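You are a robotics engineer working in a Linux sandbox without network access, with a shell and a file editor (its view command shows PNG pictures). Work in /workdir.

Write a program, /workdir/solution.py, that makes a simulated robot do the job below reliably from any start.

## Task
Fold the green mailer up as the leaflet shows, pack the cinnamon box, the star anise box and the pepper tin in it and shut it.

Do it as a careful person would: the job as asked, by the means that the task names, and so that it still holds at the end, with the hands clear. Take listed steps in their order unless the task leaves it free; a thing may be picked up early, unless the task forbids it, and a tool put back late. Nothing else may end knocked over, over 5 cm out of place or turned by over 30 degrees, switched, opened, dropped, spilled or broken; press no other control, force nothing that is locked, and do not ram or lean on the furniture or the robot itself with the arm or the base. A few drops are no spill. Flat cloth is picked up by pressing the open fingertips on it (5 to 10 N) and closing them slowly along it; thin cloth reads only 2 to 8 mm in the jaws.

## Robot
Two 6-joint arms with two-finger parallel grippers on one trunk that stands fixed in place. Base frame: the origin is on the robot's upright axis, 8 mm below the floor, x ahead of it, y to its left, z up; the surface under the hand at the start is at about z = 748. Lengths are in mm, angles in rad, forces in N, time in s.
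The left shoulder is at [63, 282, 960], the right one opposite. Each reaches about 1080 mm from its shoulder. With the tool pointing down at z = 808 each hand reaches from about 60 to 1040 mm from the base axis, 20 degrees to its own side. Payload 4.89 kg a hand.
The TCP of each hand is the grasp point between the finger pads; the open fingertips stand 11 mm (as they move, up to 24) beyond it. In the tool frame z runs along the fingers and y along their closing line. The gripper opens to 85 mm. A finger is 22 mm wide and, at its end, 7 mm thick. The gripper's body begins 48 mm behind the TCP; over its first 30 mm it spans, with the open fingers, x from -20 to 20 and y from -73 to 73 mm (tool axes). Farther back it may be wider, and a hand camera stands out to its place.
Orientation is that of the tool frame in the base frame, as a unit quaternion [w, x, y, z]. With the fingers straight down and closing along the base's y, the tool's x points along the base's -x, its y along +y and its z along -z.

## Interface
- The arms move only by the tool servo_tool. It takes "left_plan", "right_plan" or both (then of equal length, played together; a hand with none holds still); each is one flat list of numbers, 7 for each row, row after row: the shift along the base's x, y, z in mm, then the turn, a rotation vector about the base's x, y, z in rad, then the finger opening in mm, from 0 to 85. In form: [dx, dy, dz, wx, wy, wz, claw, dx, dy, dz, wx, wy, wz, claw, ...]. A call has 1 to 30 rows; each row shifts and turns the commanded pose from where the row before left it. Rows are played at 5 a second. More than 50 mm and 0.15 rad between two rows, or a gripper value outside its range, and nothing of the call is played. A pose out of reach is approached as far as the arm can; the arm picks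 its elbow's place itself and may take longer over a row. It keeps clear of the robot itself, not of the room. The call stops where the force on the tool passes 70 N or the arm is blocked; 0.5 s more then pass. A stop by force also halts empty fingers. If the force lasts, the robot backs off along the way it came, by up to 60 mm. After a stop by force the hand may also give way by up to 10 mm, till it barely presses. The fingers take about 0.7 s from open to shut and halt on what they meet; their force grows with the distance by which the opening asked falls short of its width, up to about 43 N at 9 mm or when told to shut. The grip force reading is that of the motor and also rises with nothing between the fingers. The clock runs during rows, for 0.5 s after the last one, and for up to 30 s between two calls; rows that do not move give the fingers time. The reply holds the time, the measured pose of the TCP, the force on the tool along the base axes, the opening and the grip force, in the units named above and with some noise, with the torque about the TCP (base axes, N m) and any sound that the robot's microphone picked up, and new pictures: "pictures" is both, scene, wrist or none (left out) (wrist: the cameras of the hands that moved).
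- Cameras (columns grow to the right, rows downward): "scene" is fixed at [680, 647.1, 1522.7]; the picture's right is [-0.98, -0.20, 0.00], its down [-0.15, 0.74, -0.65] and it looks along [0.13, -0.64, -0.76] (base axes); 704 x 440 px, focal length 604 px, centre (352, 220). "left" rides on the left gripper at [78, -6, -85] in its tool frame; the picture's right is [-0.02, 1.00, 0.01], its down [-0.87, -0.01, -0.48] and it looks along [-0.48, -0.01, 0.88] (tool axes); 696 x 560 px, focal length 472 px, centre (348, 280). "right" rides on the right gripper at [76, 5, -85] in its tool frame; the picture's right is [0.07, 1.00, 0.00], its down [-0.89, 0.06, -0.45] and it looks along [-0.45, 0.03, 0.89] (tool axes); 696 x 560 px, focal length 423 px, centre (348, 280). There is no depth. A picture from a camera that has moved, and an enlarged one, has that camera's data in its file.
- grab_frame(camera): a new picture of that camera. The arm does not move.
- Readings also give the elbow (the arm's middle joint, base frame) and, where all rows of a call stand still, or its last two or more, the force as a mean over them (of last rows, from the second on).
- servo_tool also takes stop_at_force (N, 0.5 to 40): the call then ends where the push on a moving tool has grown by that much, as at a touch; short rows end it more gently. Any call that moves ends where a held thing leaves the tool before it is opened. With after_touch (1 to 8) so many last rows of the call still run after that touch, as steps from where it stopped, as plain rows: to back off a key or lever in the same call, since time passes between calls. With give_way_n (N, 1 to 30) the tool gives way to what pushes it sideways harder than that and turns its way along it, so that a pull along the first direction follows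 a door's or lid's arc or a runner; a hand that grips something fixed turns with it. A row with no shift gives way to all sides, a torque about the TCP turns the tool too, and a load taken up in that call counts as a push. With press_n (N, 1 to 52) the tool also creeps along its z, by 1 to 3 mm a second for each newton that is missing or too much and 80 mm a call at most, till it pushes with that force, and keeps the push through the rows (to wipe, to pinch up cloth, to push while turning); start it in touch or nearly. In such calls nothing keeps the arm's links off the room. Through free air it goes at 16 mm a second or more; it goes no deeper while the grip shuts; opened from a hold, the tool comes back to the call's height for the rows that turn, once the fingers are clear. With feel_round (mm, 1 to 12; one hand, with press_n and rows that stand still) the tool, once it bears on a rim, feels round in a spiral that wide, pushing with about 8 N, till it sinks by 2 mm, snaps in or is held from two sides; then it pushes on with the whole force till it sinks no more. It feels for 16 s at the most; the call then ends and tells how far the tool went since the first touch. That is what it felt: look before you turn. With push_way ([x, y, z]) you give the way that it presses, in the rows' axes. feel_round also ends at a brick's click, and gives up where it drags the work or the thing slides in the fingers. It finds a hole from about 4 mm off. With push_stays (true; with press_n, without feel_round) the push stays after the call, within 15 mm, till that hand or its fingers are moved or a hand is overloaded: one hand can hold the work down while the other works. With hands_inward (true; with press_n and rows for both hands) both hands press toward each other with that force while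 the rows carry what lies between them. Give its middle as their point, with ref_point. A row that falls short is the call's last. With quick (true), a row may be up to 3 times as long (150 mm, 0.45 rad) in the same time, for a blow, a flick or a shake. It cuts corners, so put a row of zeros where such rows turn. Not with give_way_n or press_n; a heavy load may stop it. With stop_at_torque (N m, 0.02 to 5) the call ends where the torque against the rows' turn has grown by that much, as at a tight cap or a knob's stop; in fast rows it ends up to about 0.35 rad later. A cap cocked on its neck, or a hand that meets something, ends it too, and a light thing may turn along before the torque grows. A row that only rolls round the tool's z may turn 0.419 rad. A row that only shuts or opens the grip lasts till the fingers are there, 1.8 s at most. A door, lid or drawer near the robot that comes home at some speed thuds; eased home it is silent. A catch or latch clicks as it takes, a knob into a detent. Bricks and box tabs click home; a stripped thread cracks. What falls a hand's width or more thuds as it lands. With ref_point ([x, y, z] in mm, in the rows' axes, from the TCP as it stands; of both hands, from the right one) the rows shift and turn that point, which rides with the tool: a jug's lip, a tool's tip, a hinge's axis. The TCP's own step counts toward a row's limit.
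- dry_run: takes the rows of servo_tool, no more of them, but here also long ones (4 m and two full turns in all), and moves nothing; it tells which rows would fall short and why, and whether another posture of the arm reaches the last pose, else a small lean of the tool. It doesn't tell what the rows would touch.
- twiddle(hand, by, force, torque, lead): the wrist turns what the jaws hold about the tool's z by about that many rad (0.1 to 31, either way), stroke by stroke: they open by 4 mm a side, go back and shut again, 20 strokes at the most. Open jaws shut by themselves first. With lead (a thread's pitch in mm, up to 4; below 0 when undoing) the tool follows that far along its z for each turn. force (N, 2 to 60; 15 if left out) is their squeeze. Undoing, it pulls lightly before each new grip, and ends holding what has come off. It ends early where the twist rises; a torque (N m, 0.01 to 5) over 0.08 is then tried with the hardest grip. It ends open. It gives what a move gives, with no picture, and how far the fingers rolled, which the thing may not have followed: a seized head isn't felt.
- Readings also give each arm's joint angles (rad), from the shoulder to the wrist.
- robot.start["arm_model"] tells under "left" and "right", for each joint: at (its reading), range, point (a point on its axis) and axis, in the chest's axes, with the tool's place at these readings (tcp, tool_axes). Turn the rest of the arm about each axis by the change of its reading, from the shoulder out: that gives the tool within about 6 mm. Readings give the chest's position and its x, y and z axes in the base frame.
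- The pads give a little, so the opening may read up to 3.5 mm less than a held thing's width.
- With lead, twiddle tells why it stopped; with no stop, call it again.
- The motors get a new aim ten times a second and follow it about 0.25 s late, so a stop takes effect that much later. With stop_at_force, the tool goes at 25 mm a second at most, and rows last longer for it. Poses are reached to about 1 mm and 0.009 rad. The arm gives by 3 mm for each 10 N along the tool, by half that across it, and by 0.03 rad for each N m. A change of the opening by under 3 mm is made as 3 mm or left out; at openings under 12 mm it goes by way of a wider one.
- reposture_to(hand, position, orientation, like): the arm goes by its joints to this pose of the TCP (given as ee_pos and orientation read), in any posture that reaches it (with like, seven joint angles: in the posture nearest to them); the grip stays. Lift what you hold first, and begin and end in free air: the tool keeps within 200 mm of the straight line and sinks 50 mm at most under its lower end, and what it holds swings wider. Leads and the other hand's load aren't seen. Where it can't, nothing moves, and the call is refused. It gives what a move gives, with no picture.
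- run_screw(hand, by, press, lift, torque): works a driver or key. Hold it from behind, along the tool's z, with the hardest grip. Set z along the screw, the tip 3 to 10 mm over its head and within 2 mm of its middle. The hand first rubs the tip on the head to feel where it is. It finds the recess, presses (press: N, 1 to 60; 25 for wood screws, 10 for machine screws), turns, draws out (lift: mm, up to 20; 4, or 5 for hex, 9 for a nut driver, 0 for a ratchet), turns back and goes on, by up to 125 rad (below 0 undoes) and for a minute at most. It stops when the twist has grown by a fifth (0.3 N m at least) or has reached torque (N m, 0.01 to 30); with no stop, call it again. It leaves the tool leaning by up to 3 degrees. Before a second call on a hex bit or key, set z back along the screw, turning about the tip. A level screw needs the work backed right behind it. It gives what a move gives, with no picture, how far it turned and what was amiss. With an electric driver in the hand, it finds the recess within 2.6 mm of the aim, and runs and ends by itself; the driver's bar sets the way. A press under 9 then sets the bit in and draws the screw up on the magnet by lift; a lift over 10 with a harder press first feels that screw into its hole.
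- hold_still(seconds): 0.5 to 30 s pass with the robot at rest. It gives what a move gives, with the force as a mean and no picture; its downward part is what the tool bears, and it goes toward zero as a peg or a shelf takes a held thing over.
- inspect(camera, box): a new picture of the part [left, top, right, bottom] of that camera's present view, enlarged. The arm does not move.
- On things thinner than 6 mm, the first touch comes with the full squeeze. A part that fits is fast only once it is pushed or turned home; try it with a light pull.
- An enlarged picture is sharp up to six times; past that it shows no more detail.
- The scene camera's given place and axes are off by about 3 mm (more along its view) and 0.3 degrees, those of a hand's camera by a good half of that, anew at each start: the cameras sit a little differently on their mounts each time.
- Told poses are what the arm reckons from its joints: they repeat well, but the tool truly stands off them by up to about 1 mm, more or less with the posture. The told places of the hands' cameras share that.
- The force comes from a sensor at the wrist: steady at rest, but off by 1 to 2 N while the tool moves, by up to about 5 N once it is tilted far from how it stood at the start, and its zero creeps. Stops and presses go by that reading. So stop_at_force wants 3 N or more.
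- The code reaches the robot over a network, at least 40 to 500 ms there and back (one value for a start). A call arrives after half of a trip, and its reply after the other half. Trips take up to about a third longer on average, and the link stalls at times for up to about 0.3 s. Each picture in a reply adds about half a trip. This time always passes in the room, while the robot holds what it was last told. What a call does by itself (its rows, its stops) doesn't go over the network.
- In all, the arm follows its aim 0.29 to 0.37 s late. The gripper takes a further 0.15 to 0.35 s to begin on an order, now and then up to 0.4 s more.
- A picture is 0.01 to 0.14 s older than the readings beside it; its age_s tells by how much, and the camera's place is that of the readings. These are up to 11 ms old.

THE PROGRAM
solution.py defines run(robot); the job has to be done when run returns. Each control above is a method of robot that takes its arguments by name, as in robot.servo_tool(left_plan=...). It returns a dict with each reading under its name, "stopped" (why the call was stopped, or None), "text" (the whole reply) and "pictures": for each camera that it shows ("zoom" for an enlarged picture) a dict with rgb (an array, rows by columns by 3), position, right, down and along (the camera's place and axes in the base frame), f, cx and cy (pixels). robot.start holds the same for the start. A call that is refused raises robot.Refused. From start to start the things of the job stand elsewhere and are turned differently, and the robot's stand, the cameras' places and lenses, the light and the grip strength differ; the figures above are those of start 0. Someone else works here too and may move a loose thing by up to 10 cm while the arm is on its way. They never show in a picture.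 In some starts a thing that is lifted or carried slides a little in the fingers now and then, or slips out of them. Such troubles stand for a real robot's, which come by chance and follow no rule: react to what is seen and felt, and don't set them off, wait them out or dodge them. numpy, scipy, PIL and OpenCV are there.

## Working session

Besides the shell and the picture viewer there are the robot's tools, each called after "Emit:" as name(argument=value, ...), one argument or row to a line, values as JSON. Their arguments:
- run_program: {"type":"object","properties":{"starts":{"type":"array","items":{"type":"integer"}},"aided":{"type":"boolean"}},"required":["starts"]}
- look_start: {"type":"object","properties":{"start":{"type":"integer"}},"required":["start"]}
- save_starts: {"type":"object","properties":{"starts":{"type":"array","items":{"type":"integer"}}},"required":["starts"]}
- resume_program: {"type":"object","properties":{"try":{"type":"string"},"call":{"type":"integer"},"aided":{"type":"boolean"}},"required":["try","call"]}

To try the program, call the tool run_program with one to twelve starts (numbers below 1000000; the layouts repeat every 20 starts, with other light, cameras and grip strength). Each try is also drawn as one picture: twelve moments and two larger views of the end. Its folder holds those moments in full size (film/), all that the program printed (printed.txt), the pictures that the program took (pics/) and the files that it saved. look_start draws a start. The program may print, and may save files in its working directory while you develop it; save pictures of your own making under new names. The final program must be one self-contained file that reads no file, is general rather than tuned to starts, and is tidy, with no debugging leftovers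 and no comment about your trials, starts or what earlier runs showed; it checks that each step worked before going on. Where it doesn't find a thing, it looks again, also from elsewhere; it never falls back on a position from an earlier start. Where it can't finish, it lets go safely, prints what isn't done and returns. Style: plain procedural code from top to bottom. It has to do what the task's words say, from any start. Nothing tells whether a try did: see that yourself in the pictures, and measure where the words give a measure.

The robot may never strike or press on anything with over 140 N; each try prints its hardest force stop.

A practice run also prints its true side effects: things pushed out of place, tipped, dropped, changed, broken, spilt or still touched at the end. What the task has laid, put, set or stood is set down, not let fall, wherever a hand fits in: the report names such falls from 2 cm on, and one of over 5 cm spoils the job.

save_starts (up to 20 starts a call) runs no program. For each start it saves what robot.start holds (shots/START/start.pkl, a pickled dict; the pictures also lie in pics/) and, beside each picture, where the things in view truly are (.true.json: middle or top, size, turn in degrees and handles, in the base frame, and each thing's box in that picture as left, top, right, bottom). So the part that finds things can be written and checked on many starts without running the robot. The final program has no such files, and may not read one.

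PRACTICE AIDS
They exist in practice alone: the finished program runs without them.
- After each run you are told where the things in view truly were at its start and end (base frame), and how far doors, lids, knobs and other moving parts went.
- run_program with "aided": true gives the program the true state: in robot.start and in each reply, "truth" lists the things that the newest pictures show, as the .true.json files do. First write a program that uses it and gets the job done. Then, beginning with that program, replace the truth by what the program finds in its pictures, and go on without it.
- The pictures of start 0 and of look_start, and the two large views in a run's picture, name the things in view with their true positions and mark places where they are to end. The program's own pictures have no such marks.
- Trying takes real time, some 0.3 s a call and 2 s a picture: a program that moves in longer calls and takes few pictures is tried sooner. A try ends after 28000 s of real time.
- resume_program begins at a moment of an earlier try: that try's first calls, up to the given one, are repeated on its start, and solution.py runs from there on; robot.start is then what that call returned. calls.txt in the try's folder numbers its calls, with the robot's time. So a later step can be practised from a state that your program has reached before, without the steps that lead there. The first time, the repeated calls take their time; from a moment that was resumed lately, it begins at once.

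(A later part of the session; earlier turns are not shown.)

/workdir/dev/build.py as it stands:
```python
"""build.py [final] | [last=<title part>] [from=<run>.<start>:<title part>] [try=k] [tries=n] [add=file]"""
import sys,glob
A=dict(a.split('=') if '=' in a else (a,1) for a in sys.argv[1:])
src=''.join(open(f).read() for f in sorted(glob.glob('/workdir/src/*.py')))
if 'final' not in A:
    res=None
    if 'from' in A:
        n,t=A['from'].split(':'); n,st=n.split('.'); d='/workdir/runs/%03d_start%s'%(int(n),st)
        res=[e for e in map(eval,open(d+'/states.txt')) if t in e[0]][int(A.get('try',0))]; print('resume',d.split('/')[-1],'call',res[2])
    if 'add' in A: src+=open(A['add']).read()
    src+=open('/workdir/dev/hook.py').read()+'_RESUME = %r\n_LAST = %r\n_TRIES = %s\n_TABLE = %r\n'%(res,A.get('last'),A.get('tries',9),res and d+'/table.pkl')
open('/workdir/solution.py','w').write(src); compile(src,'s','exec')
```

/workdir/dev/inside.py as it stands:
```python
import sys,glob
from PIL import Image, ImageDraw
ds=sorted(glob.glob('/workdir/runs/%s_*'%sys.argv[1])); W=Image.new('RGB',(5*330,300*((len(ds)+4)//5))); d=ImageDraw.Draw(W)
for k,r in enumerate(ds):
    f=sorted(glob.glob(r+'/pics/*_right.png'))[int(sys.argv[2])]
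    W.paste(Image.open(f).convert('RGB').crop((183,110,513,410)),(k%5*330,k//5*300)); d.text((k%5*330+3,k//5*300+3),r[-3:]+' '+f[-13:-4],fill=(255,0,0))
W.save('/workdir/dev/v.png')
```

Emit:
run_program(
  starts=[279,276,275],
  aided=true,
)

```text
start 279: the program ran to its end; ended at 523 s after 202 calls; force stops 0; side effects: none; picture: runs/096_start279/film.png
truly, at the start (base frame, mm): green mailer middle [494.0, -29.0, 745.0], turned -101.0 degrees; green mailer inside top [499.0, -30.0, 747.0], turned -101.0 degrees; star anise box middle [662.0, 318.0, 752.0], turned 53.0 degrees; pepper tin middle [712.0, 132.0, 752.0], turned 137.0 degrees; green mailer right back ear middle [556.0, -158.0, 745.0], turned to 0.0 degrees (shut 90.0, open 0.0); green mailer right lid wing middle [642.0, -164.0, 745.0], turned to 0.0 degrees (shut 90.0, open 0.0); green mailer left inner wall middle [530.0, 158.0, 745.0], turned to -0.0 degrees (shut 90.0, open 0.0); green mailer left wall top middle [524.0, 127.0, 745.0], turned to -0.0 degrees (shut 90.0, open 0.0); green mailer right wall top middle [465.0, -185.0, 745.0], turned to -0.0 degrees (shut 90.0, open 0.0); green mailer right outer wall middle [471.0, -152.0, 745.0], turned to -0.0 degrees (shut 90.0, open 0.0); green mailer right inner wall middle [459.0, -216.0, 745.0], turned to -0.0 degrees (shut 90.0, open 0.0); green mailer left outer wall middle [518.0, 94.0, 745.0], turned to -0.0 degrees (shut 90.0, open 0.0); green mailer back wall middle [579.0, -45.0, 745.0], turned to -0.0 degrees (shut 90.0, open 0.0); green mailer left front ear middle [433.0, 101.0, 745.0], turned to -0.0 degrees (shut 90.0, open 0.0); green mailer lid middle [661.0, -60.0, 745.0], turned to -0.0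 degrees (shut 90.0, open 0.0); green mailer left back ear middle [599.0, 69.0, 745.0], turned to 0.0 degrees (shut 90.0, open 0.0)
truly, at the end (base frame, mm): green mailer middle [494.0, -29.0, 745.0], turned -101.0 degrees; cinnamon box middle [579.0, -284.0, 752.0], turned -140.0 degrees; green mailer inside top [499.0, -30.0, 747.0], turned -101.0 degrees; star anise box middle [662.0, 318.0, 752.0], turned 53.0 degrees; pepper tin middle [554.0, 331.0, 752.0], turned 136.0 degrees; green mailer left front ear middle [433.0, 101.0, 745.0], turned to -0.0 degrees (shut 90.0, open 0.0); green mailer right inner wall middle [459.0, -216.0, 745.0], turned to 0.0 degrees (shut 90.0, open 0.0); green mailer right wall top middle [465.0, -185.0, 745.0], turned to -0.0 degrees (shut 90.0, open 0.0); green mailer right outer wall middle [471.0, -152.0, 745.0], turned to -0.0 degrees (shut 90.0, open 0.0); green mailer right front ear middle [390.0, -127.0, 745.0], turned to 0.0 degrees (shut 90.0, open 0.0); green mailer left wall top middle [524.0, 127.0, 745.0], turned to -0.0 degrees (shut 90.0, open 0.0); green mailer left outer wall middle [518.0, 94.0, 745.0], turned to 0.0 degrees (shut 90.0, open 0.0); green mailer left inner wall middle [530.0, 158.0, 745.0], turned to -0.0 degrees (shut 90.0, open 0.0); green mailer right back ear middle [556.0, -158.0, 745.0], turned to 0.0 degrees (shut 90.0, open 0.0); green mailer front wall middle [411.0, -13.0, 745.0], turned to 0.0 degrees (shut 90.0, open 0.0); green mailer left back ear middle [599.0, 69.0, 745.0], turned to 0.0 degrees (shut 90.0, open 0.0)
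truly, parts that move: green mailer right back ear turns from 90 (shut) to 0 (open) degrees: 0 at the start, 0 to 0 on the way, 0 at the end; green mailer right lid wing turns from 90 (shut) to 0 (open) degrees: 0 at the start, 0 to 0 on the way, 0 at the end; green mailer left inner wall turns from 90 (shut) to 0 (open) degrees: -0 at the start, -0 to -0 on the way, -0 at the end; green mailer left wall top turns from 90 (shut) to 0 (open) degrees: -0 at the start, -0 to -0 on the way, -0 at the end; green mailer right wall top turns from 90 (shut) to 0 (open) degrees: -0 at the start, -0 to -0 on the way, -0 at the end; green mailer right outer wall turns from 90 (shut) to 0 (open) degrees: -0 at the start, -0 to -0 on the way, -0 at the end; green mailer right inner wall turns from 90 (shut) to 0 (open) degrees: -0 at the start, -0 to -0 on the way, 0 at the end; green mailer left outer wall turns from 90 (shut) to 0 (open) degrees: -0 at the start, -0 to -0 on the way, 0 at the end
Trouble in trying to b: stopped in row 3 (right hand): the arm was blocked (hand on something outside); the commanded pose is now the measured one

start 276: the program ran to its end; ended at 467 s after 217 calls; force stops 0; side effects: none; picture: runs/096_start276/film.png
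truly, at the start (base frame, mm): green mailer middle [417.0, -52.0, 741.0], turned -52.0 degrees; cinnamon box middle [390.0, 239.0, 749.0], turned -177.0 degrees; green mailer inside top [420.0, -49.0, 742.0], turned -52.0 degrees; star anise box middle [317.0, -290.0, 749.0], turned 76.0 degrees; pepper tin middle [527.0, 253.0, 748.0], turned 102.0 degrees; green mailer left lid wing middle [495.0, 134.0, 741.0], turned to 0.0 degrees (shut 90.0, open 0.0); green mailer tuck flap middle [621.0, 108.0, 741.0], turned to -0.0 degrees (shut 90.0, open 0.0); green mailer right inner wall middle [532.0, -200.0, 741.0], turned to -0.0 degrees (shut 90.0, open 0.0); green mailer right wall top middle [511.0, -173.0, 741.0], turned to -0.0 degrees (shut 90.0, open 0.0); green mailer right outer wall middle [489.0, -145.0, 741.0], turned to -0.0 degrees (shut 90.0, open 0.0); green mailer right back ear middle [551.0, -83.0, 741.0], turned to 0.0 degrees (shut 90.0, open 0.0); green mailer right front ear middle [414.0, -190.0, 741.0], turned to -0.0 degrees (shut 90.0, open 0.0); green mailer lid middle [555.0, 56.0, 741.0], turned to -0.0 degrees (shut 90.0, open 0.0); green mailer left back ear middle [419.0, 86.0, 741.0], turned to 0.0 degrees (shut 90.0, open 0.0); mailer leaflet middle [776.0, 30.0, 872.0], turned -91.0 degrees; green mailer right lid wing middle [616.0, -21.0, 741.0], turned to 0.0 degrees (shut 90.0, open 0.0)
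truly, at the end (base frame, mm): green mailer middle [417.0, -52.0, 741.0], turned -52.0 degrees; cinnamon box middle [625.0, 315.0, 749.0], turned 180.0 degrees; green mailer inside top [420.0, -49.0, 743.0], turned -52.0 degrees; star anise box middle [597.0, -303.0, 749.0], turned -139.0 degrees; pepper tin middle [526.0, 360.0, 748.0], turned 102.0 degrees; green mailer left inner wall middle [301.0, 96.0, 741.0], turned to -0.0 degrees (shut 90.0, open 0.0); green mailer right front ear middle [414.0, -190.0, 741.0], turned to 0.0 degrees (shut 90.0, open 0.0); green mailer left wall top middle [323.0, 69.0, 741.0], turned to -0.0 degrees (shut 90.0, open 0.0); green mailer left back ear middle [419.0, 86.0, 741.0], turned to 0.0 degrees (shut 90.0, open 0.0); green mailer left outer wall middle [344.0, 41.0, 741.0], turned to 0.0 degrees (shut 90.0, open 0.0); green mailer front wall middle [347.0, -107.0, 741.0], turned to 0.0 degrees (shut 90.0, open 0.0); green mailer left lid wing middle [495.0, 134.0, 741.0], turned to 0.0 degrees (shut 90.0, open 0.0); green mailer right outer wall middle [489.0, -145.0, 741.0], turned to 0.0 degrees (shut 90.0, open 0.0); green mailer right wall top middle [511.0, -173.0, 741.0], turned to -0.0 degrees (shut 90.0, open 0.0); green mailer left front ear middle [282.0, -21.0, 741.0], turned to 0.0 degrees (shut 90.0, open 0.0); green mailer right inner wall middle [532.0, -200.0, 741.0], turned to -0.0 degrees (shut 90.0, open 0.0)
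truly, parts that move: green mailer left lid wing turns from 90 (shut) to 0 (open) degrees: 0 at the start, 0 to 0 on the way, 0 at the end; green mailer tuck flap turns from 90 (shut) to 0 (open) degrees: -0 at the start, -0 to -0 on the way, -0 at the end; green mailer right inner wall turns from 90 (shut) to 0 (open) degrees: -0 at the start, -0 to -0 on the way, -0 at the end; green mailer right wall top turns from 90 (shut) to 0 (open) degrees: -0 at the start, -0 to -0 on the way, -0 at the end; green mailer right outer wall turns from 90 (shut) to 0 (open) degrees: -0 at the start, -0 to -0 on the way, 0 at the end; green mailer right back ear turns from 90 (shut) to 0 (open) degrees: 0 at the start, 0 to 0 on the way, 0 at the end; green mailer right front ear turns from 90 (shut) to 0 (open) degrees: -0 at the start, -0 to -0 on the way, 0 at the end; green mailer lid turns from 90 (shut) to 0 (open) degrees: -0 at the start, -0 to -0 on the way, 0 at the end
Trouble in trying to c: a pose is out of reach

start 275: the program ran to its end; ended at 452 s after 201 calls; force stops 0; side effects: none; picture: runs/096_start275/film.png
truly, at the start (base frame, mm): green mailer middle [434.0, -64.0, 734.0], turned -93.0 degrees; cinnamon box middle [566.0, 238.0, 742.0], turned 101.0 degrees; green mailer inside top [438.0, -64.0, 736.0], turned -93.0 degrees; star anise box middle [513.0, 371.0, 741.0], turned -126.0 degrees; pepper tin middle [420.0, -296.0, 741.0], turned -52.0 degrees; green mailer right lid wing middle [583.0, -170.0, 734.0], turned to 0.0 degrees (shut 90.0, open 0.0); green mailer right back ear middle [505.0, -176.0, 734.0], turned to 0.0 degrees (shut 90.0, open 0.0); green mailer right inner wall middle [424.0, -240.0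, 734.0], turned to -0.0 degrees (shut 90.0, open 0.0); green mailer right wall top middle [426.0, -211.0, 734.0], turned to -0.0 degrees (shut 90.0, open 0.0); green mailer lid middle [588.0, -72.0, 734.0], turned to -0.0 degrees (shut 90.0, open 0.0); green mailer left inner wall middle [443.0, 111.0, 734.0], turned to -0.0 degrees (shut 90.0, open 0.0); green mailer right outer wall middle [427.0, -180.0, 734.0], turned to -0.0 degrees (shut 90.0, open 0.0); green mailer tuck flap middle [661.0, -76.0, 734.0], turned to -0.0 degrees (shut 90.0, open 0.0); green mailer left wall top middle [442.0, 82.0, 734.0], turned to -0.0 degrees (shut 90.0, open 0.0); green mailer back wall middle [512.0, -68.0, 734.0], turned to -0.0 degrees (shut 90.0, open 0.0); green mailer left back ear middle [516.0, 40.0, 734.0], turned to 0.0 degrees (shut 90.0, open 0.0)
truly, at the end (base frame, mm): green mailer middle [434.0, -64.0, 734.0], turned -93.0 degrees; cinnamon box middle [676.0, 284.0, 742.0], turned 180.0 degrees; green mailer inside top [438.0, -64.0, 736.0], turned -93.0 degrees; star anise box middle [513.0, 371.0, 741.0], turned -126.0 degrees; pepper tin middle [594.0, -283.0, 741.0], turned 152.0 degrees; green mailer right inner wall middle [424.0, -240.0, 734.0], turned to -0.0 degrees (shut 90.0, open 0.0); green mailer right wall top middle [426.0, -211.0, 734.0], turned to 0.0 degrees (shut 90.0, open 0.0); green mailer left front ear middle [363.0, 48.0, 734.0], turned to 0.0 degrees (shut 90.0, open 0.0); green mailer left inner wall middle [443.0, 111.0, 734.0], turned to 0.0 degrees (shut 90.0, open 0.0); green mailer right front ear middle [351.0, -168.0, 734.0], turned to 0.0 degrees (shut 90.0, open 0.0); green mailer left wall top middle [441.0, 82.0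, 734.0], turned to 0.0 degrees (shut 90.0, open 0.0); green mailer right outer wall middle [428.0, -180.0, 734.0], turned to -0.0 degrees (shut 90.0, open 0.0); green mailer left outer wall middle [440.0, 52.0, 734.0], turned to 0.0 degrees (shut 90.0, open 0.0); green mailer right back ear middle [505.0, -176.0, 734.0], turned to 0.0 degrees (shut 90.0, open 0.0); green mailer left back ear middle [516.0, 40.0, 734.0], turned to 0.0 degrees (shut 90.0, open 0.0); green mailer front wall middle [356.0, -60.0, 734.0], turned to 0.0 degrees (shut 90.0, open 0.0)
truly, parts that move: green mailer right lid wing turns from 90 (shut) to 0 (open) degrees: 0 at the start, 0 to 0 on the way, 0 at the end; green mailer right back ear turns from 90 (shut) to 0 (open) degrees: 0 at the start, 0 to 0 on the way, 0 at the end; green mailer right inner wall turns from 90 (shut) to 0 (open) degrees: -0 at the start, -0 to -0 on the way, -0 at the end; green mailer right wall top turns from 90 (shut) to 0 (open) degrees: -0 at the start, -0 to -0 on the way, 0 at the end; green mailer lid turns from 90 (shut) to 0 (open) degrees: -0 at the start, -0 to -0 on the way, 0 at the end; green mailer left inner wall turns from 90 (shut) to 0 (open) degrees: -0 at the start, -0 to -0 on the way, 0 at the end; green mailer right outer wall turns from 90 (shut) to 0 (open) degrees: -0 at the start, -0 to -0 on the way, -0 at the end; green mailer tuck flap turns from 90 (shut) to 0 (open) degrees: -0 at the start, -0 to -0 on the way, 0 at the end
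```

```bash
cd /workdir && python3 dev/build.py final; for n in 279 276 275; do echo == $n; grep -v '^\. ' runs/096_start$n/log.txt | cut -c1-150 | grep -v '^stand_on\|^prepare' | sed 's/\.0\b//g' | head -30; done
```

```text
== 279
  stood cinnamon box [620, -330, 758] 90
  then [620, -330, 758] 90 found [ 621.9 -330.1  742.8] call 61
  pick False
  then [653, -330, 758] 90 found [ 655.9 -330.9  742.8] call 71
  pick False
  then [701, -330, 752] 0 found [ 701.7 -330.1  742.8] call 83
  pick True
  ! 100 stand_on_edge ['the right wrist leant on something, up to 22 N']
  ! 101 stand_on_edge ['the right wrist leant on something, up to 53 N']
  ! 101 stand_on_edge stopped in row 3 (right hand): the arm was blocked (hand on something outside); the commanded pose is now the 
  EXC RuntimeError('stopped in row 3 (right hand): the arm was blocked (hand on something outside); the commanded po stand_on_edge:1433 move:257
  ! 102 withdraw ['the right wrist leant on something, up to 24 N']
  ! 103 withdraw ['the right wrist leant on something, up to 6 N']
  ! 104 withdraw ['the right wrist leant on something, up to 6 N']
  ! 106 look ['the right wrist leant on something, up to 6 N']
  ! 114 stand_on_edge ['the right wrist leant on something, up to 36 N']
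  ! 115 stand_on_edge ['the right wrist leant on something, up to 5 N']
  stood cinnamon box [623, -326, 758] 90
  then [623, -326, 758] 90 found [ 625.7 -327.   742.8] call 121
  pick False
  then [646, -307, 752] 0 found [ 646.1 -306.8  742.8] call 131
  pick True
  stood cinnamon box [620, -331, 758] 90
  then [620, -331, 758] 90 found [ 622.6 -331.4  742.8] call 167
  pick False
  then [601, -309, 758] 90 found [ 602.9 -308.4  742.8] call 181
  pick False
  then [579, -283, 752] 180 found [ 579.6 -283.9  742.8] call 191
  pick True
end t=522
== 276
  stood star anise box [619, -330, 758] 90
  then [619, -330, 758] 90 found [ 614.6 -329.6  738.5] call 73
  pick False
  then [650, -330, 749] 0 found [ 650.2 -330.6  738.5] call 83
  pick True
  stood star anise box [618, -330, 764] 90
  then [618, -330, 764] 90 found [ 619.8 -334.7  738.5] call 107
  pick False
  then [646, -307, 749] 0 found [ 647.5 -306.9  738.5] call 117
  pick True
  ! 136 stand_on_edge ['right hand out of reach, approached as far as the arm can: row 11 (row 11: joint 6 at its end (1 is at the shoulder); short by
  EXC RuntimeError('a pose is out of reach') stand_on_edge:1435 move:257
  stood star anise box [620, -330, 758] 90
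  spot 1 [ 622.6 -331.8  738.5] true [620, -330, 758] 90 call 196
  then [620, -330, 758] 90 found [ 622.6 -331.8  738.5] call 196
  pick False
  then [596, -303, 749] 180 found [ 596.9 -302.8  738.5] call 206
  pick True
end t=466
== 275
  stood pepper tin [624, -322, 754] 82
  spot 1 [ 623.7 -323.6  731.5] true [624, -322, 754] 82 call 82
  then [649, -322, 741] 0 found [ 649.6 -322.3  731.5] call 87
  pick True
  stood pepper tin [653, -318, 741] 0
  then [653, -318, 741] 0 found [ 653.1 -318.   731.5] call 112
  pick True
  stood pepper tin [618, -334, 754] 82
  spot 1 [ 616.8 -337.2  731.5] true [618, -334, 754] 82 call 158
  spot 1 [ 613.8 -311.9  731.5] true [612, -309, 754] 82 call 185
  then [594, -281, 741] 180 found [ 594.1 -281.8  731.5] call 190
  pick True
end t=451
```

```bash
cd /workdir && python3 dev/build.py final && cp solution.py dev/final_v6.py && python3 -m pyflakes solution.py 2>/dev/null; awk 'length>120' solution.py | wc -l; grep -n -i 'truth\|open(\|pickle\|debug\|trial run' solution.py | head; wc -l solution.py
```

```text
0
1417 solution.py
```

Emit:
run_program(
  starts=[293,294,280,282,283,287],
)

```text
start 293: the program ran to its end; ended at 1043 s after 462 calls; force stops 0; side effects: none; picture: runs/097_start293/film.png
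truly, at the start (base frame, mm): green mailer middle [665.0, 73.0, 739.0], turned -104.0 degrees; cinnamon box middle [724.0, -356.0, 747.0], turned -151.0 degrees; green mailer inside top [669.0, 73.0, 741.0], turned -104.0 degrees; star anise box middle [573.0, 270.0, 747.0], turned 45.0 degrees; pepper tin middle [758.0, 295.0, 747.0], turned -114.0 degrees; green mailer left inner wall middle [707.0, 240.0, 739.0], turned to -0.0 degrees (shut 90.0, open 0.0); green mailer left front ear middle [617.0, 193.0, 739.0], turned to -0.0 degrees (shut 90.0, open 0.0); green mailer left wall top middle [700.0, 212.0, 739.0], turned to -0.0 degrees (shut 90.0, open 0.0); green mailer left outer wall middle [692.0, 182.0, 739.0], turned to -0.0 degrees (shut 90.0, open 0.0); green mailer right inner wall middle [623.0, -93.0, 739.0], turned to -0.0 degrees (shut 90.0, open 0.0); green mailer right wall top middle [630.0, -65.0, 739.0], turned to -0.0 degrees (shut 90.0, open 0.0); green mailer right front ear middle [566.0, -9.0, 739.0], turned to -0.0 degrees (shut 90.0, open 0.0); green mailer right outer wall middle [638.0, -35.0, 739.0], turned to -0.0 degrees (shut 90.0, open 0.0); green mailer left back ear middle [764.0, 156.0, 739.0], turned to 0.0 degrees (shut 90.0, open 0.0); green mailer front wall middle [591.0, 92.0, 739.0], turned to 0.0 degrees (shut 90.0, open 0.0); green mailer right back ear middle [713.0, -46.0, 739.0], turned to 0.0 degrees (shut 90.0, open 0.0)
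truly, at the end (base frame, mm): green mailer right wall top middle [650.0, -68.0, 793.0], turned to 91.5 degrees (shut 90.0, open 0.0); green mailer left wall top middle [648.0, 97.0, 793.0], turned to 91.7 degrees (shut 90.0, open 0.0); green mailer right lid wing middle [652.0, -59.0, 772.0], turned to 92.1 degrees (shut 90.0, open 0.0); green mailer right outer wall middle [650.0, -71.0, 766.0], turned to 89.5 degrees (shut 90.0, open 0.0); green mailer left lid wing middle [650.0, 88.0, 772.0], turned to 92.3 degrees (shut 90.0, open 0.0); green mailer left outer wall middle [648.0, 100.0, 766.0], turned to 89.5 degrees (shut 90.0, open 0.0); green mailer right inner wall middle [650.0, -64.0, 767.0], turned to 87.7 degrees (shut 90.0, open 0.0); green mailer left inner wall middle [649.0, 93.0, 767.0], turned to 87.5 degrees (shut 90.0, open 0.0); green mailer lid middle [650.0, 14.0, 791.0], turned to 91.0 degrees (shut 90.0, open 0.0); green mailer front wall middle [599.0, 14.0, 766.0], turned to 89.5 degrees (shut 90.0, open 0.0); green mailer tuck flap middle [602.0, 14.0, 766.0], turned to 88.5 degrees (shut 90.0, open 0.0); green mailer back wall middle [699.0, 15.0, 766.0], turned to 90.9 degrees (shut 90.0, open 0.0)
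truly, parts that move: green mailer left inner wall turns from 90 (shut) to 0 (open) degrees: -0 at the start, -0 to 97.5 on the way, 87.5 at the end; green mailer left front ear turns from 90 (shut) to 0 (open) degrees: -0 at the start, -9.7 to 172 on the way, 89.4 at the end; green mailer left wall top turns from 90 (shut) to 0 (open) degrees: -0 at the start, -0.5 to 98.4 on the way, 91.7 at the end; green mailer left outer wall turns from 90 (shut) to 0 (open) degrees: -0 at the start, -0.1 to 91.2 on the way, 89.5 at the end; green mailer right inner wall turns from 90 (shut) to 0 (open) degrees: -0 at the start, -0 to 109.3 on the way, 87.7 at the end; green mailer right wall top turns from 90 (shut) to 0 (open) degrees: -0 at the start, -0 to 98.7 on the way, 91.5 at the end; green mailer right front ear turns from 90 (shut) to 0 (open) degrees: -0 at the start, -9.7 to 172 on the way, 89.4 at the end; green mailer right outer wall turns from 90 (shut) to 0 (open) degrees: -0 at the start, -0.1 to 91 on the way, 89.5 at the end

start 294: the program ran to its end; ended at 1149 s after 481 calls; force stops 0; side effects: none; picture: runs/097_start294/film.png
truly, at the start (base frame, mm): green mailer middle [662.0, 26.0, 732.0], turned -88.0 degrees; cinnamon box middle [748.0, -293.0, 740.0], turned 147.0 degrees; green mailer inside top [667.0, 26.0, 733.0], turned -88.0 degrees; star anise box middle [857.0, 236.0, 739.0], turned -5.0 degrees; pepper tin middle [625.0, 286.0, 739.0], turned 14.0 degrees; green mailer right inner wall middle [668.0, -168.0, 732.0], turned to -0.0 degrees (shut 90.0, open 0.0); green mailer right wall top middle [667.0, -134.0, 732.0], turned to -0.0 degrees (shut 90.0, open 0.0); green mailer left inner wall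 middle [656.0, 220.0, 732.0], turned to -0.0 degrees (shut 90.0, open 0.0); green mailer right front ear middle [582.0, -92.0, 732.0], turned to -0.0 degrees (shut 90.0, open 0.0); green mailer right outer wall middle [666.0, -100.0, 732.0], turned to -0.0 degrees (shut 90.0, open 0.0); green mailer left wall top middle [657.0, 187.0, 732.0], turned to -0.0 degrees (shut 90.0, open 0.0); green mailer left outer wall middle [658.0, 153.0, 732.0], turned to -0.0 degrees (shut 90.0, open 0.0); green mailer right back ear middle [749.0, -87.0, 732.0], turned to 0.0 degrees (shut 90.0, open 0.0); green mailer left front ear middle [575.0, 139.0, 732.0], turned to -0.0 degrees (shut 90.0, open 0.0); green mailer left back ear middle [742.0, 144.0, 732.0], turned to 0.0 degrees (shut 90.0, open 0.0); green mailer front wall middle [578.0, 24.0, 732.0], turned to 0.0 degrees (shut 90.0, open 0.0)
truly, at the end (base frame, mm): green mailer right wall top middle [653.0, -73.0, 793.0], turned to 87.0 degrees (shut 90.0, open 0.0); green mailer left wall top middle [653.0, 111.0, 793.0], turned to 87.2 degrees (shut 90.0, open 0.0); green mailer right front ear middle [622.0, -73.0, 761.0], turned to 89.5 degrees (shut 90.0, open 0.0); green mailer right lid wing middle [654.0, -64.0, 768.0], turned to 93.3 degrees (shut 90.0, open 0.0); green mailer right outer wall middle [653.0, -77.0, 763.0], turned to 89.6 degrees (shut 90.0, open 0.0); green mailer right inner wall middle [653.0, -70.0, 764.0], turned to 92.3 degrees (shut 90.0, open 0.0); green mailer left lid wing middle [654.0, 102.0, 768.0], turned to 92.5 degrees (shut 90.0, open 0.0); green mailer left outer wall middle [653.0, 115.0, 763.0], turned to 89.6 degrees (shut 90.0, open 0.0); green mailer left inner wall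 middle [653.0, 107.0, 764.0], turned to 92.1 degrees (shut 90.0, open 0.0); green mailer lid middle [653.0, 19.0, 791.0], turned to 91.4 degrees (shut 90.0, open 0.0); green mailer front wall middle [598.0, 19.0, 762.0], turned to 89.3 degrees (shut 90.0, open 0.0); green mailer tuck flap middle [601.0, 19.0, 761.0], turned to 88.2 degrees (shut 90.0, open 0.0); green mailer back wall middle [707.0, 19.0, 763.0], turned to 91.1 degrees (shut 90.0, open 0.0)
truly, parts that move: green mailer right inner wall turns from 90 (shut) to 0 (open) degrees: -0 at the start, -0 to 109.7 on the way, 92.3 at the end; green mailer right wall top turns from 90 (shut) to 0 (open) degrees: -0 at the start, -0 to 98.3 on the way, 87 at the end; green mailer left inner wall turns from 90 (shut) to 0 (open) degrees: -0 at the start, -0 to 101.1 on the way, 92.1 at the end; green mailer right front ear turns from 90 (shut) to 0 (open) degrees: -0 at the start, -13.5 to 172 on the way, 89.5 at the end; green mailer right outer wall turns from 90 (shut) to 0 (open) degrees: -0 at the start, -0.1 to 90.1 on the way, 89.6 at the end; green mailer left wall top turns from 90 (shut) to 0 (open) degrees: -0 at the start, -0.5 to 97.9 on the way, 87.2 at the end; green mailer left outer wall turns from 90 (shut) to 0 (open) degrees: -0 at the start, -0.1 to 90.9 on the way, 89.6 at the end; green mailer right back ear turns from 90 (shut) to 0 (open) degrees: 0 at the start, -40.3 to 172 on the way, 89.5 at the end

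start 280: the program ran to its end; ended at 1003 s after 439 calls; force stops 0; side effects: none; picture: runs/097_start280/film.png
truly, at the start (base frame, mm): green mailer middle [637.0, 8.0, 749.0], turned -93.0 degrees; cinnamon box middle [925.0, 139.0, 757.0], turned 80.0 degrees; green mailer inside top [641.0, 8.0, 751.0], turned -93.0 degrees; star anise box middle [873.0, -231.0, 757.0], turned -9.0 degrees; pepper tin middle [761.0, 200.0, 757.0], turned -54.0 degrees; green mailer left inner wall middle [646.0, 187.0, 749.0], turned to 0.0 degrees (shut 90.0, open 0.0); green mailer left wall top middle [644.0, 159.0, 749.0], turned to -0.0 degrees (shut 90.0, open 0.0); green mailer left outer wall middle [643.0, 129.0, 749.0], turned to -0.0 degrees (shut 90.0, open 0.0); green mailer left front ear middle [565.0, 126.0, 749.0], turned to -0.0 degrees (shut 90.0, open 0.0); green mailer left back ear middle [720.0, 118.0, 749.0], turned to 0.0 degrees (shut 90.0, open 0.0); green mailer right inner wall middle [627.0, -171.0, 749.0], turned to 0.0 degrees (shut 90.0, open 0.0); green mailer right front ear middle [553.0, -101.0, 749.0], turned to -0.0 degrees (shut 90.0, open 0.0); green mailer right wall top middle [629.0, -142.0, 749.0], turned to -0.0 degrees (shut 90.0, open 0.0); green mailer left lid wing middle [798.0, 102.0, 749.0], turned to 0.0 degrees (shut 90.0, open 0.0); green mailer right outer wall middle [630.0, -112.0, 749.0], turned to -0.0 degrees (shut 90.0, open 0.0); green mailer right back ear middle [708.0, -109.0, 749.0], turned to 0.0 degrees (shut 90.0, open 0.0)
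truly, at the end (base frame, mm): green mailer left wall top middle [642.0, 96.0, 802.0], turned to 90.6 degrees (shut 90.0, open 0.0); green mailer right wall top middle [640.0, -87.0, 802.0], turned to 90.6 degrees (shut 90.0, open 0.0); green mailer left lid wing middle [644.0, 87.0, 781.0], turned to 92.2 degrees (shut 90.0, open 0.0); green mailer left outer wall middle [642.0, 99.0, 776.0], turned to 89.5 degrees (shut 90.0, open 0.0); green mailer right lid wing middle [641.0, -78.0, 781.0], turned to 92.5 degrees (shut 90.0, open 0.0); green mailer right outer wall middle [640.0, -90.0, 776.0], turned to 89.5 degrees (shut 90.0, open 0.0); green mailer left inner wall middle [642.0, 92.0, 776.0], turned to 88.6 degrees (shut 90.0, open 0.0); green mailer right inner wall middle [640.0, -83.0, 776.0], turned to 88.6 degrees (shut 90.0, open 0.0); green mailer lid middle [642.0, 4.0, 800.0], turned to 91.4 degrees (shut 90.0, open 0.0); green mailer front wall middle [588.0, 5.0, 775.0], turned to 89.3 degrees (shut 90.0, open 0.0); green mailer tuck flap middle [591.0, 5.0, 774.0], turned to 88.1 degrees (shut 90.0, open 0.0); green mailer back wall middle [693.0, 4.0, 776.0], turned to 91.2 degrees (shut 90.0, open 0.0)
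truly, parts that move: green mailer left inner wall turns from 90 (shut) to 0 (open) degrees: 0 at the start, 0 to 108.4 on the way, 88.6 at the end; green mailer left wall top turns from 90 (shut) to 0 (open) degrees: -0 at the start, -0.5 to 98.3 on the way, 90.6 at the end; green mailer left outer wall turns from 90 (shut) to 0 (open) degrees: -0 at the start, -0 to 90.8 on the way, 89.5 at the end; green mailer left front ear turns from 90 (shut) to 0 (open) degrees: -0 at the start, -8.9 to 172 on the way, 89.4 at the end; green mailer left back ear turns from 90 (shut) to 0 (open) degrees: 0 at the start, -35.1 to 172 on the way, 89.5 at the end; green mailer right inner wall turns from 90 (shut) to 0 (open) degrees: 0 at the start, 0 to 108.1 on the way, 88.6 at the end; green mailer right front ear turns from 90 (shut) to 0 (open) degrees: -0 at the start, -8.9 to 172 on the way, 89.4 at the end; green mailer right wall top turns from 90 (shut) to 0 (open) degrees: -0 at the start, -0 to 98.3 on the way, 90.6 at the end

start 282: the program ran to its end; ended at 1078 s after 454 calls; force stops 0; side effects: none; picture: runs/097_start282/film.png
truly, at the start (base frame, mm): green mailer middle [685.0, 19.0, 738.0], turned -55.0 degrees; cinnamon box middle [674.0, -313.0, 746.0], turned 80.0 degrees; green mailer inside top [688.0, 21.0, 739.0], turned -55.0 degrees; star anise box middle [550.0, 256.0, 746.0], turned 27.0 degrees; pepper tin middle [645.0, 316.0, 745.0], turned -60.0 degrees; green mailer front wall middle [613.0, -31.0, 738.0], turned to 0.0 degrees (shut 90.0, open 0.0); green mailer right front ear middle [678.0, -122.0, 738.0], turned to -0.0 degrees (shut 90.0, open 0.0); green mailer left front ear middle [550.0,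 61.0, 738.0], turned to -0.0 degrees (shut 90.0, open 0.0); green mailer right outer wall middle [754.0, -81.0, 738.0], turned to -0.0 degrees (shut 90.0, open 0.0); green mailer right wall top middle [773.0, -109.0, 738.0], turned to -0.0 degrees (shut 90.0, open 0.0); green mailer right inner wall middle [792.0, -136.0, 738.0], turned to -0.0 degrees (shut 90.0, open 0.0); green mailer left outer wall middle [615.0, 118.0, 738.0], turned to -0.0 degrees (shut 90.0, open 0.0); green mailer left wall top middle [596.0, 146.0, 738.0], turned to -0.0 degrees (shut 90.0, open 0.0); green mailer left inner wall middle [577.0, 174.0, 738.0], turned to -0.0 degrees (shut 90.0, open 0.0); green mailer back wall middle [757.0, 69.0, 738.0], turned to -0.0 degrees (shut 90.0, open 0.0); green mailer right back ear middle [819.0, -24.0, 738.0], turned to 0.0 degrees (shut 90.0, open 0.0)
truly, at the end (base frame, mm): green mailer right wall top middle [619.0, -71.0, 799.0], turned to 92.5 degrees (shut 90.0, open 0.0); green mailer left wall top middle [632.0, 103.0, 799.0], turned to 92.5 degrees (shut 90.0, open 0.0); green mailer right lid wing middle [620.0, -62.0, 774.0], turned to 92.9 degrees (shut 90.0, open 0.0); green mailer right outer wall middle [618.0, -75.0, 769.0], turned to 89.6 degrees (shut 90.0, open 0.0); green mailer right inner wall middle [619.0, -67.0, 769.0], turned to 86.8 degrees (shut 90.0, open 0.0); green mailer left lid wing middle [632.0, 94.0, 774.0], turned to 91.9 degrees (shut 90.0, open 0.0); green mailer left outer wall middle [632.0, 106.0, 769.0], turned to 89.6 degrees (shut 90.0, open 0.0); green mailer left inner wall middle [632.0, 99.0, 769.0], turned to 86.8 degrees (shut 90.0, open 0.0); green mailer lid middle [626.0, 16.0, 797.0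], turned to 91.3 degrees (shut 90.0, open 0.0); green mailer front wall middle [569.0, 20.0, 768.0], turned to 89.3 degrees (shut 90.0, open 0.0); green mailer tuck flap middle [572.0, 20.0, 767.0], turned to 88.2 degrees (shut 90.0, open 0.0); green mailer back wall middle [681.0, 12.0, 769.0], turned to 91.1 degrees (shut 90.0, open 0.0)
truly, parts that move: green mailer front wall turns from 90 (shut) to 0 (open) degrees: 0 at the start, 0 to 143.4 on the way, 89.3 at the end; green mailer right front ear turns from 90 (shut) to 0 (open) degrees: -0 at the start, -14.6 to 172 on the way, 89.5 at the end; green mailer left front ear turns from 90 (shut) to 0 (open) degrees: -0 at the start, -14.6 to 172 on the way, 89.5 at the end; green mailer right outer wall turns from 90 (shut) to 0 (open) degrees: -0 at the start, -0.1 to 90.1 on the way, 89.6 at the end; green mailer right wall top turns from 90 (shut) to 0 (open) degrees: -0 at the start, -0 to 98.1 on the way, 92.5 at the end; green mailer right inner wall turns from 90 (shut) to 0 (open) degrees: -0 at the start, -0 to 109.6 on the way, 86.8 at the end; green mailer left outer wall turns from 90 (shut) to 0 (open) degrees: -0 at the start, -0.2 to 90.6 on the way, 89.6 at the end; green mailer left wall top turns from 90 (shut) to 0 (open) degrees: -0 at the start, -0.5 to 97.9 on the way, 92.5 at the end

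start 283: the program ran to its end; ended at 1140 s after 449 calls; force stops 0; side effects: none; picture: runs/097_start283/film.png
truly, at the start (base frame, mm): green mailer middle [510.0, -5.0, 746.0], turned -113.0 degrees; cinnamon box middle [361.0, 278.0, 754.0], turned 50.0 degrees; green mailer inside top [513.0, -7.0, 748.0], turned -113.0 degrees; star anise box middle [406.0, 156.0, 754.0], turned 127.0 degrees; pepper tin middle [594.0, -270.0, 754.0], turned -101.0 degrees; green mailer right lid wing middle [622.0, -159.0, 746.0], turned to 0.0 degrees (shut 90.0, open 0.0); green mailer left inner wall middle [582.0, 163.0, 746.0], turned to -0.0 degrees (shut 90.0, open 0.0); green mailer right back ear middle [543.0, -133.0, 746.0], turned to 0.0 degrees (shut 90.0, open 0.0); green mailer left wall top middle [569.0, 133.0, 746.0], turned to -0.0 degrees (shut 90.0, open 0.0); green mailer lid middle [660.0, -70.0, 746.0], turned to -0.0 degrees (shut 90.0, open 0.0); green mailer right wall top middle [450.0, -143.0, 746.0], turned to -0.0 degrees (shut 90.0, open 0.0); green mailer right outer wall middle [464.0, -112.0, 746.0], turned to -0.0 degrees (shut 90.0, open 0.0); green mailer right inner wall middle [437.0, -173.0, 746.0], turned to -0.0 degrees (shut 90.0, open 0.0); green mailer tuck flap middle [731.0, -101.0, 746.0], turned to -0.0 degrees (shut 90.0, open 0.0); green mailer back wall middle [586.0, -38.0, 746.0], turned to -0.0 degrees (shut 90.0, open 0.0); green mailer left back ear middle [626.0, 59.0, 746.0], turned to 0.0 degrees (shut 90.0, open 0.0)
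truly, at the end (base frame, mm): green mailer right wall top middle [460.0, -101.0, 808.0], turned to 90.6 degrees (shut 90.0, open 0.0); green mailer left wall top middle [459.0, 64.0, 808.0], turned to 90.4 degrees (shut 90.0, open 0.0); green mailer right lid wing middle [461.0, -92.0, 783.0], turned to 92.4 degrees (shut 90.0, open 0.0); green mailer left lid wing middle [460.0, 55.0, 783.0], turned to 91.9 degrees (shut 90.0, open 0.0); green mailer right outer wall middle [460.0, -104.0, 777.0], turned to 89.6 degrees (shut 90.0, open 0.0); green mailer left outer wall middle [459.0, 67.0, 777.0], turned to 89.5 degrees (shut 90.0, open 0.0); green mailer right inner wall middle [460.0, -97.0, 778.0], turned to 88.7 degrees (shut 90.0, open 0.0); green mailer left inner wall middle [459.0, 60.0, 778.0], turned to 89.0 degrees (shut 90.0, open 0.0); green mailer lid middle [460.0, -19.0, 806.0], turned to 91.5 degrees (shut 90.0, open 0.0); green mailer front wall middle [407.0, -19.0, 777.0], turned to 89.6 degrees (shut 90.0, open 0.0); green mailer tuck flap middle [410.0, -19.0, 776.0], turned to 88.1 degrees (shut 90.0, open 0.0); green mailer back wall middle [511.0, -18.0, 777.0], turned to 90.8 degrees (shut 90.0, open 0.0)
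truly, parts that move: green mailer right lid wing turns from 90 (shut) to 0 (open) degrees: 0 at the start, 0 to 172 on the way, 92.4 at the end; green mailer left inner wall turns from 90 (shut) to 0 (open) degrees: -0 at the start, -0 to 109 on the way, 89 at the end; green mailer right back ear turns from 90 (shut) to 0 (open) degrees: 0 at the start, -40.3 to 172 on the way, 89.5 at the end; green mailer left wall top turns from 90 (shut) to 0 (open) degrees: -0 at the start, -0.5 to 98.2 on the way, 90.4 at the end; green mailer lid turns from 90 (shut) to 0 (open) degrees: -0 at the start, -26.4 to 91.5 on the way, 91.5 at the end; green mailer right wall top turns from 90 (shut) to 0 (open) degrees: -0 at the start, -0 to 98.9 on the way, 90.6 at the end; green mailer right outer wall turns from 90 (shut) to 0 (open) degrees: -0 at the start, -0.1 to 90.7 on the way, 89.6 at the end; green mailer right inner wall turns from 90 (shut) to 0 (open) degrees: -0 at the start, -0 to 99.2 on the way, 88.7 at the end

start 287: the program ran to its end; ended at 1016 s after 440 calls; force stops 0; side effects: none; picture: runs/097_start287/film.png
truly, at the start (base frame, mm): green mailer middle [437.0, 43.0, 745.0], turned -99.0 degrees; cinnamon box middle [435.0, 343.0, 753.0], turned 153.0 degrees; green mailer inside top [441.0, 43.0, 747.0], turned -99.0 degrees; star anise box middle [346.0, 267.0, 753.0], turned -74.0 degrees; pepper tin middle [390.0, -273.0, 753.0], turned -78.0 degrees; green mailer left inner wall middle [465.0, 215.0, 745.0], turned to -0.0 degrees (shut 90.0, open 0.0); green mailer left wall top middle [459.0, 184.0, 745.0], turned to -0.0 degrees (shut 90.0, open 0.0); green mailer right back ear middle [503.0, -70.0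, 745.0], turned to 0.0 degrees (shut 90.0, open 0.0); green mailer right lid wing middle [589.0, -73.0, 745.0], turned to 0.0 degrees (shut 90.0, open 0.0); green mailer right inner wall middle [409.0, -128.0, 745.0], turned to -0.0 degrees (shut 90.0, open 0.0); green mailer right wall top middle [414.0, -97.0, 745.0], turned to -0.0 degrees (shut 90.0, open 0.0); green mailer right outer wall middle [419.0, -65.0, 745.0], turned to -0.0 degrees (shut 90.0, open 0.0); green mailer left outer wall middle [454.0, 152.0, 745.0], turned to -0.0 degrees (shut 90.0, open 0.0); mailer leaflet middle [800.0, -100.0, 876.0], turned -99.0 degrees; green mailer left back ear middle [535.0, 130.0, 745.0], turned to 0.0 degrees (shut 90.0, open 0.0); green mailer left front ear middle [371.0, 157.0, 745.0], turned to -0.0 degrees (shut 90.0, open 0.0)
truly, at the end (base frame, mm): green mailer right wall top middle [465.0, -58.0, 803.0], turned to 90.6 degrees (shut 90.0, open 0.0); green mailer left wall top middle [464.0, 97.0, 803.0], turned to 90.5 degrees (shut 90.0, open 0.0); green mailer right lid wing middle [466.0, -48.0, 780.0], turned to 92.8 degrees (shut 90.0, open 0.0); green mailer left lid wing middle [465.0, 88.0, 780.0], turned to 92.5 degrees (shut 90.0, open 0.0); green mailer right outer wall middle [465.0, -61.0, 774.0], turned to 89.5 degrees (shut 90.0, open 0.0); green mailer left outer wall middle [464.0, 100.0, 774.0], turned to 89.5 degrees (shut 90.0, open 0.0); green mailer right inner wall middle [465.0, -54.0, 775.0], turned to 88.7 degrees (shut 90.0, open 0.0); green mailer left inner wall middle [464.0, 93.0, 775.0], turned to 88.8 degrees (shut 90.0, open 0.0); green mailer lid middle [465.0, 20.0, 802.0], turned to 90.9 degrees (shut 90.0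, open 0.0); green mailer tuck flap middle [411.0, 20.0, 774.0], turned to 88.7 degrees (shut 90.0, open 0.0); green mailer front wall middle [408.0, 20.0, 774.0], turned to 89.6 degrees (shut 90.0, open 0.0); green mailer back wall middle [520.0, 20.0, 774.0], turned to 90.8 degrees (shut 90.0, open 0.0); mailer leaflet middle [801.0, -100.0, 876.0], turned -99.0 degrees
truly, parts that move: green mailer left inner wall turns from 90 (shut) to 0 (open) degrees: -0 at the start, -0 to 104.2 on the way, 88.8 at the end; green mailer left wall top turns from 90 (shut) to 0 (open) degrees: -0 at the start, -0.5 to 94.4 on the way, 90.5 at the end; green mailer right back ear turns from 90 (shut) to 0 (open) degrees: 0 at the start, -46.4 to 172 on the way, 89.5 at the end; green mailer right lid wing turns from 90 (shut) to 0 (open) degrees: 0 at the start, 0 to 172 on the way, 92.8 at the end; green mailer right inner wall turns from 90 (shut) to 0 (open) degrees: -0 at the start, -0 to 100.2 on the way, 88.7 at the end; green mailer right wall top turns from 90 (shut) to 0 (open) degrees: -0 at the start, -0 to 98.3 on the way, 90.6 at the end; green mailer right outer wall turns from 90 (shut) to 0 (open) degrees: -0 at the start, -0.1 to 90.8 on the way, 89.5 at the end; green mailer left outer wall turns from 90 (shut) to 0 (open) degrees: -0 at the start, -0.1 to 91 on the way, 89.5 at the end
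```

```bash
cd /workdir && cmp solution.py dev/final_v6.py && echo same; cat runs/097_start*/printed.txt; python3 dev/inside.py 097 -2
```

```text
same
```

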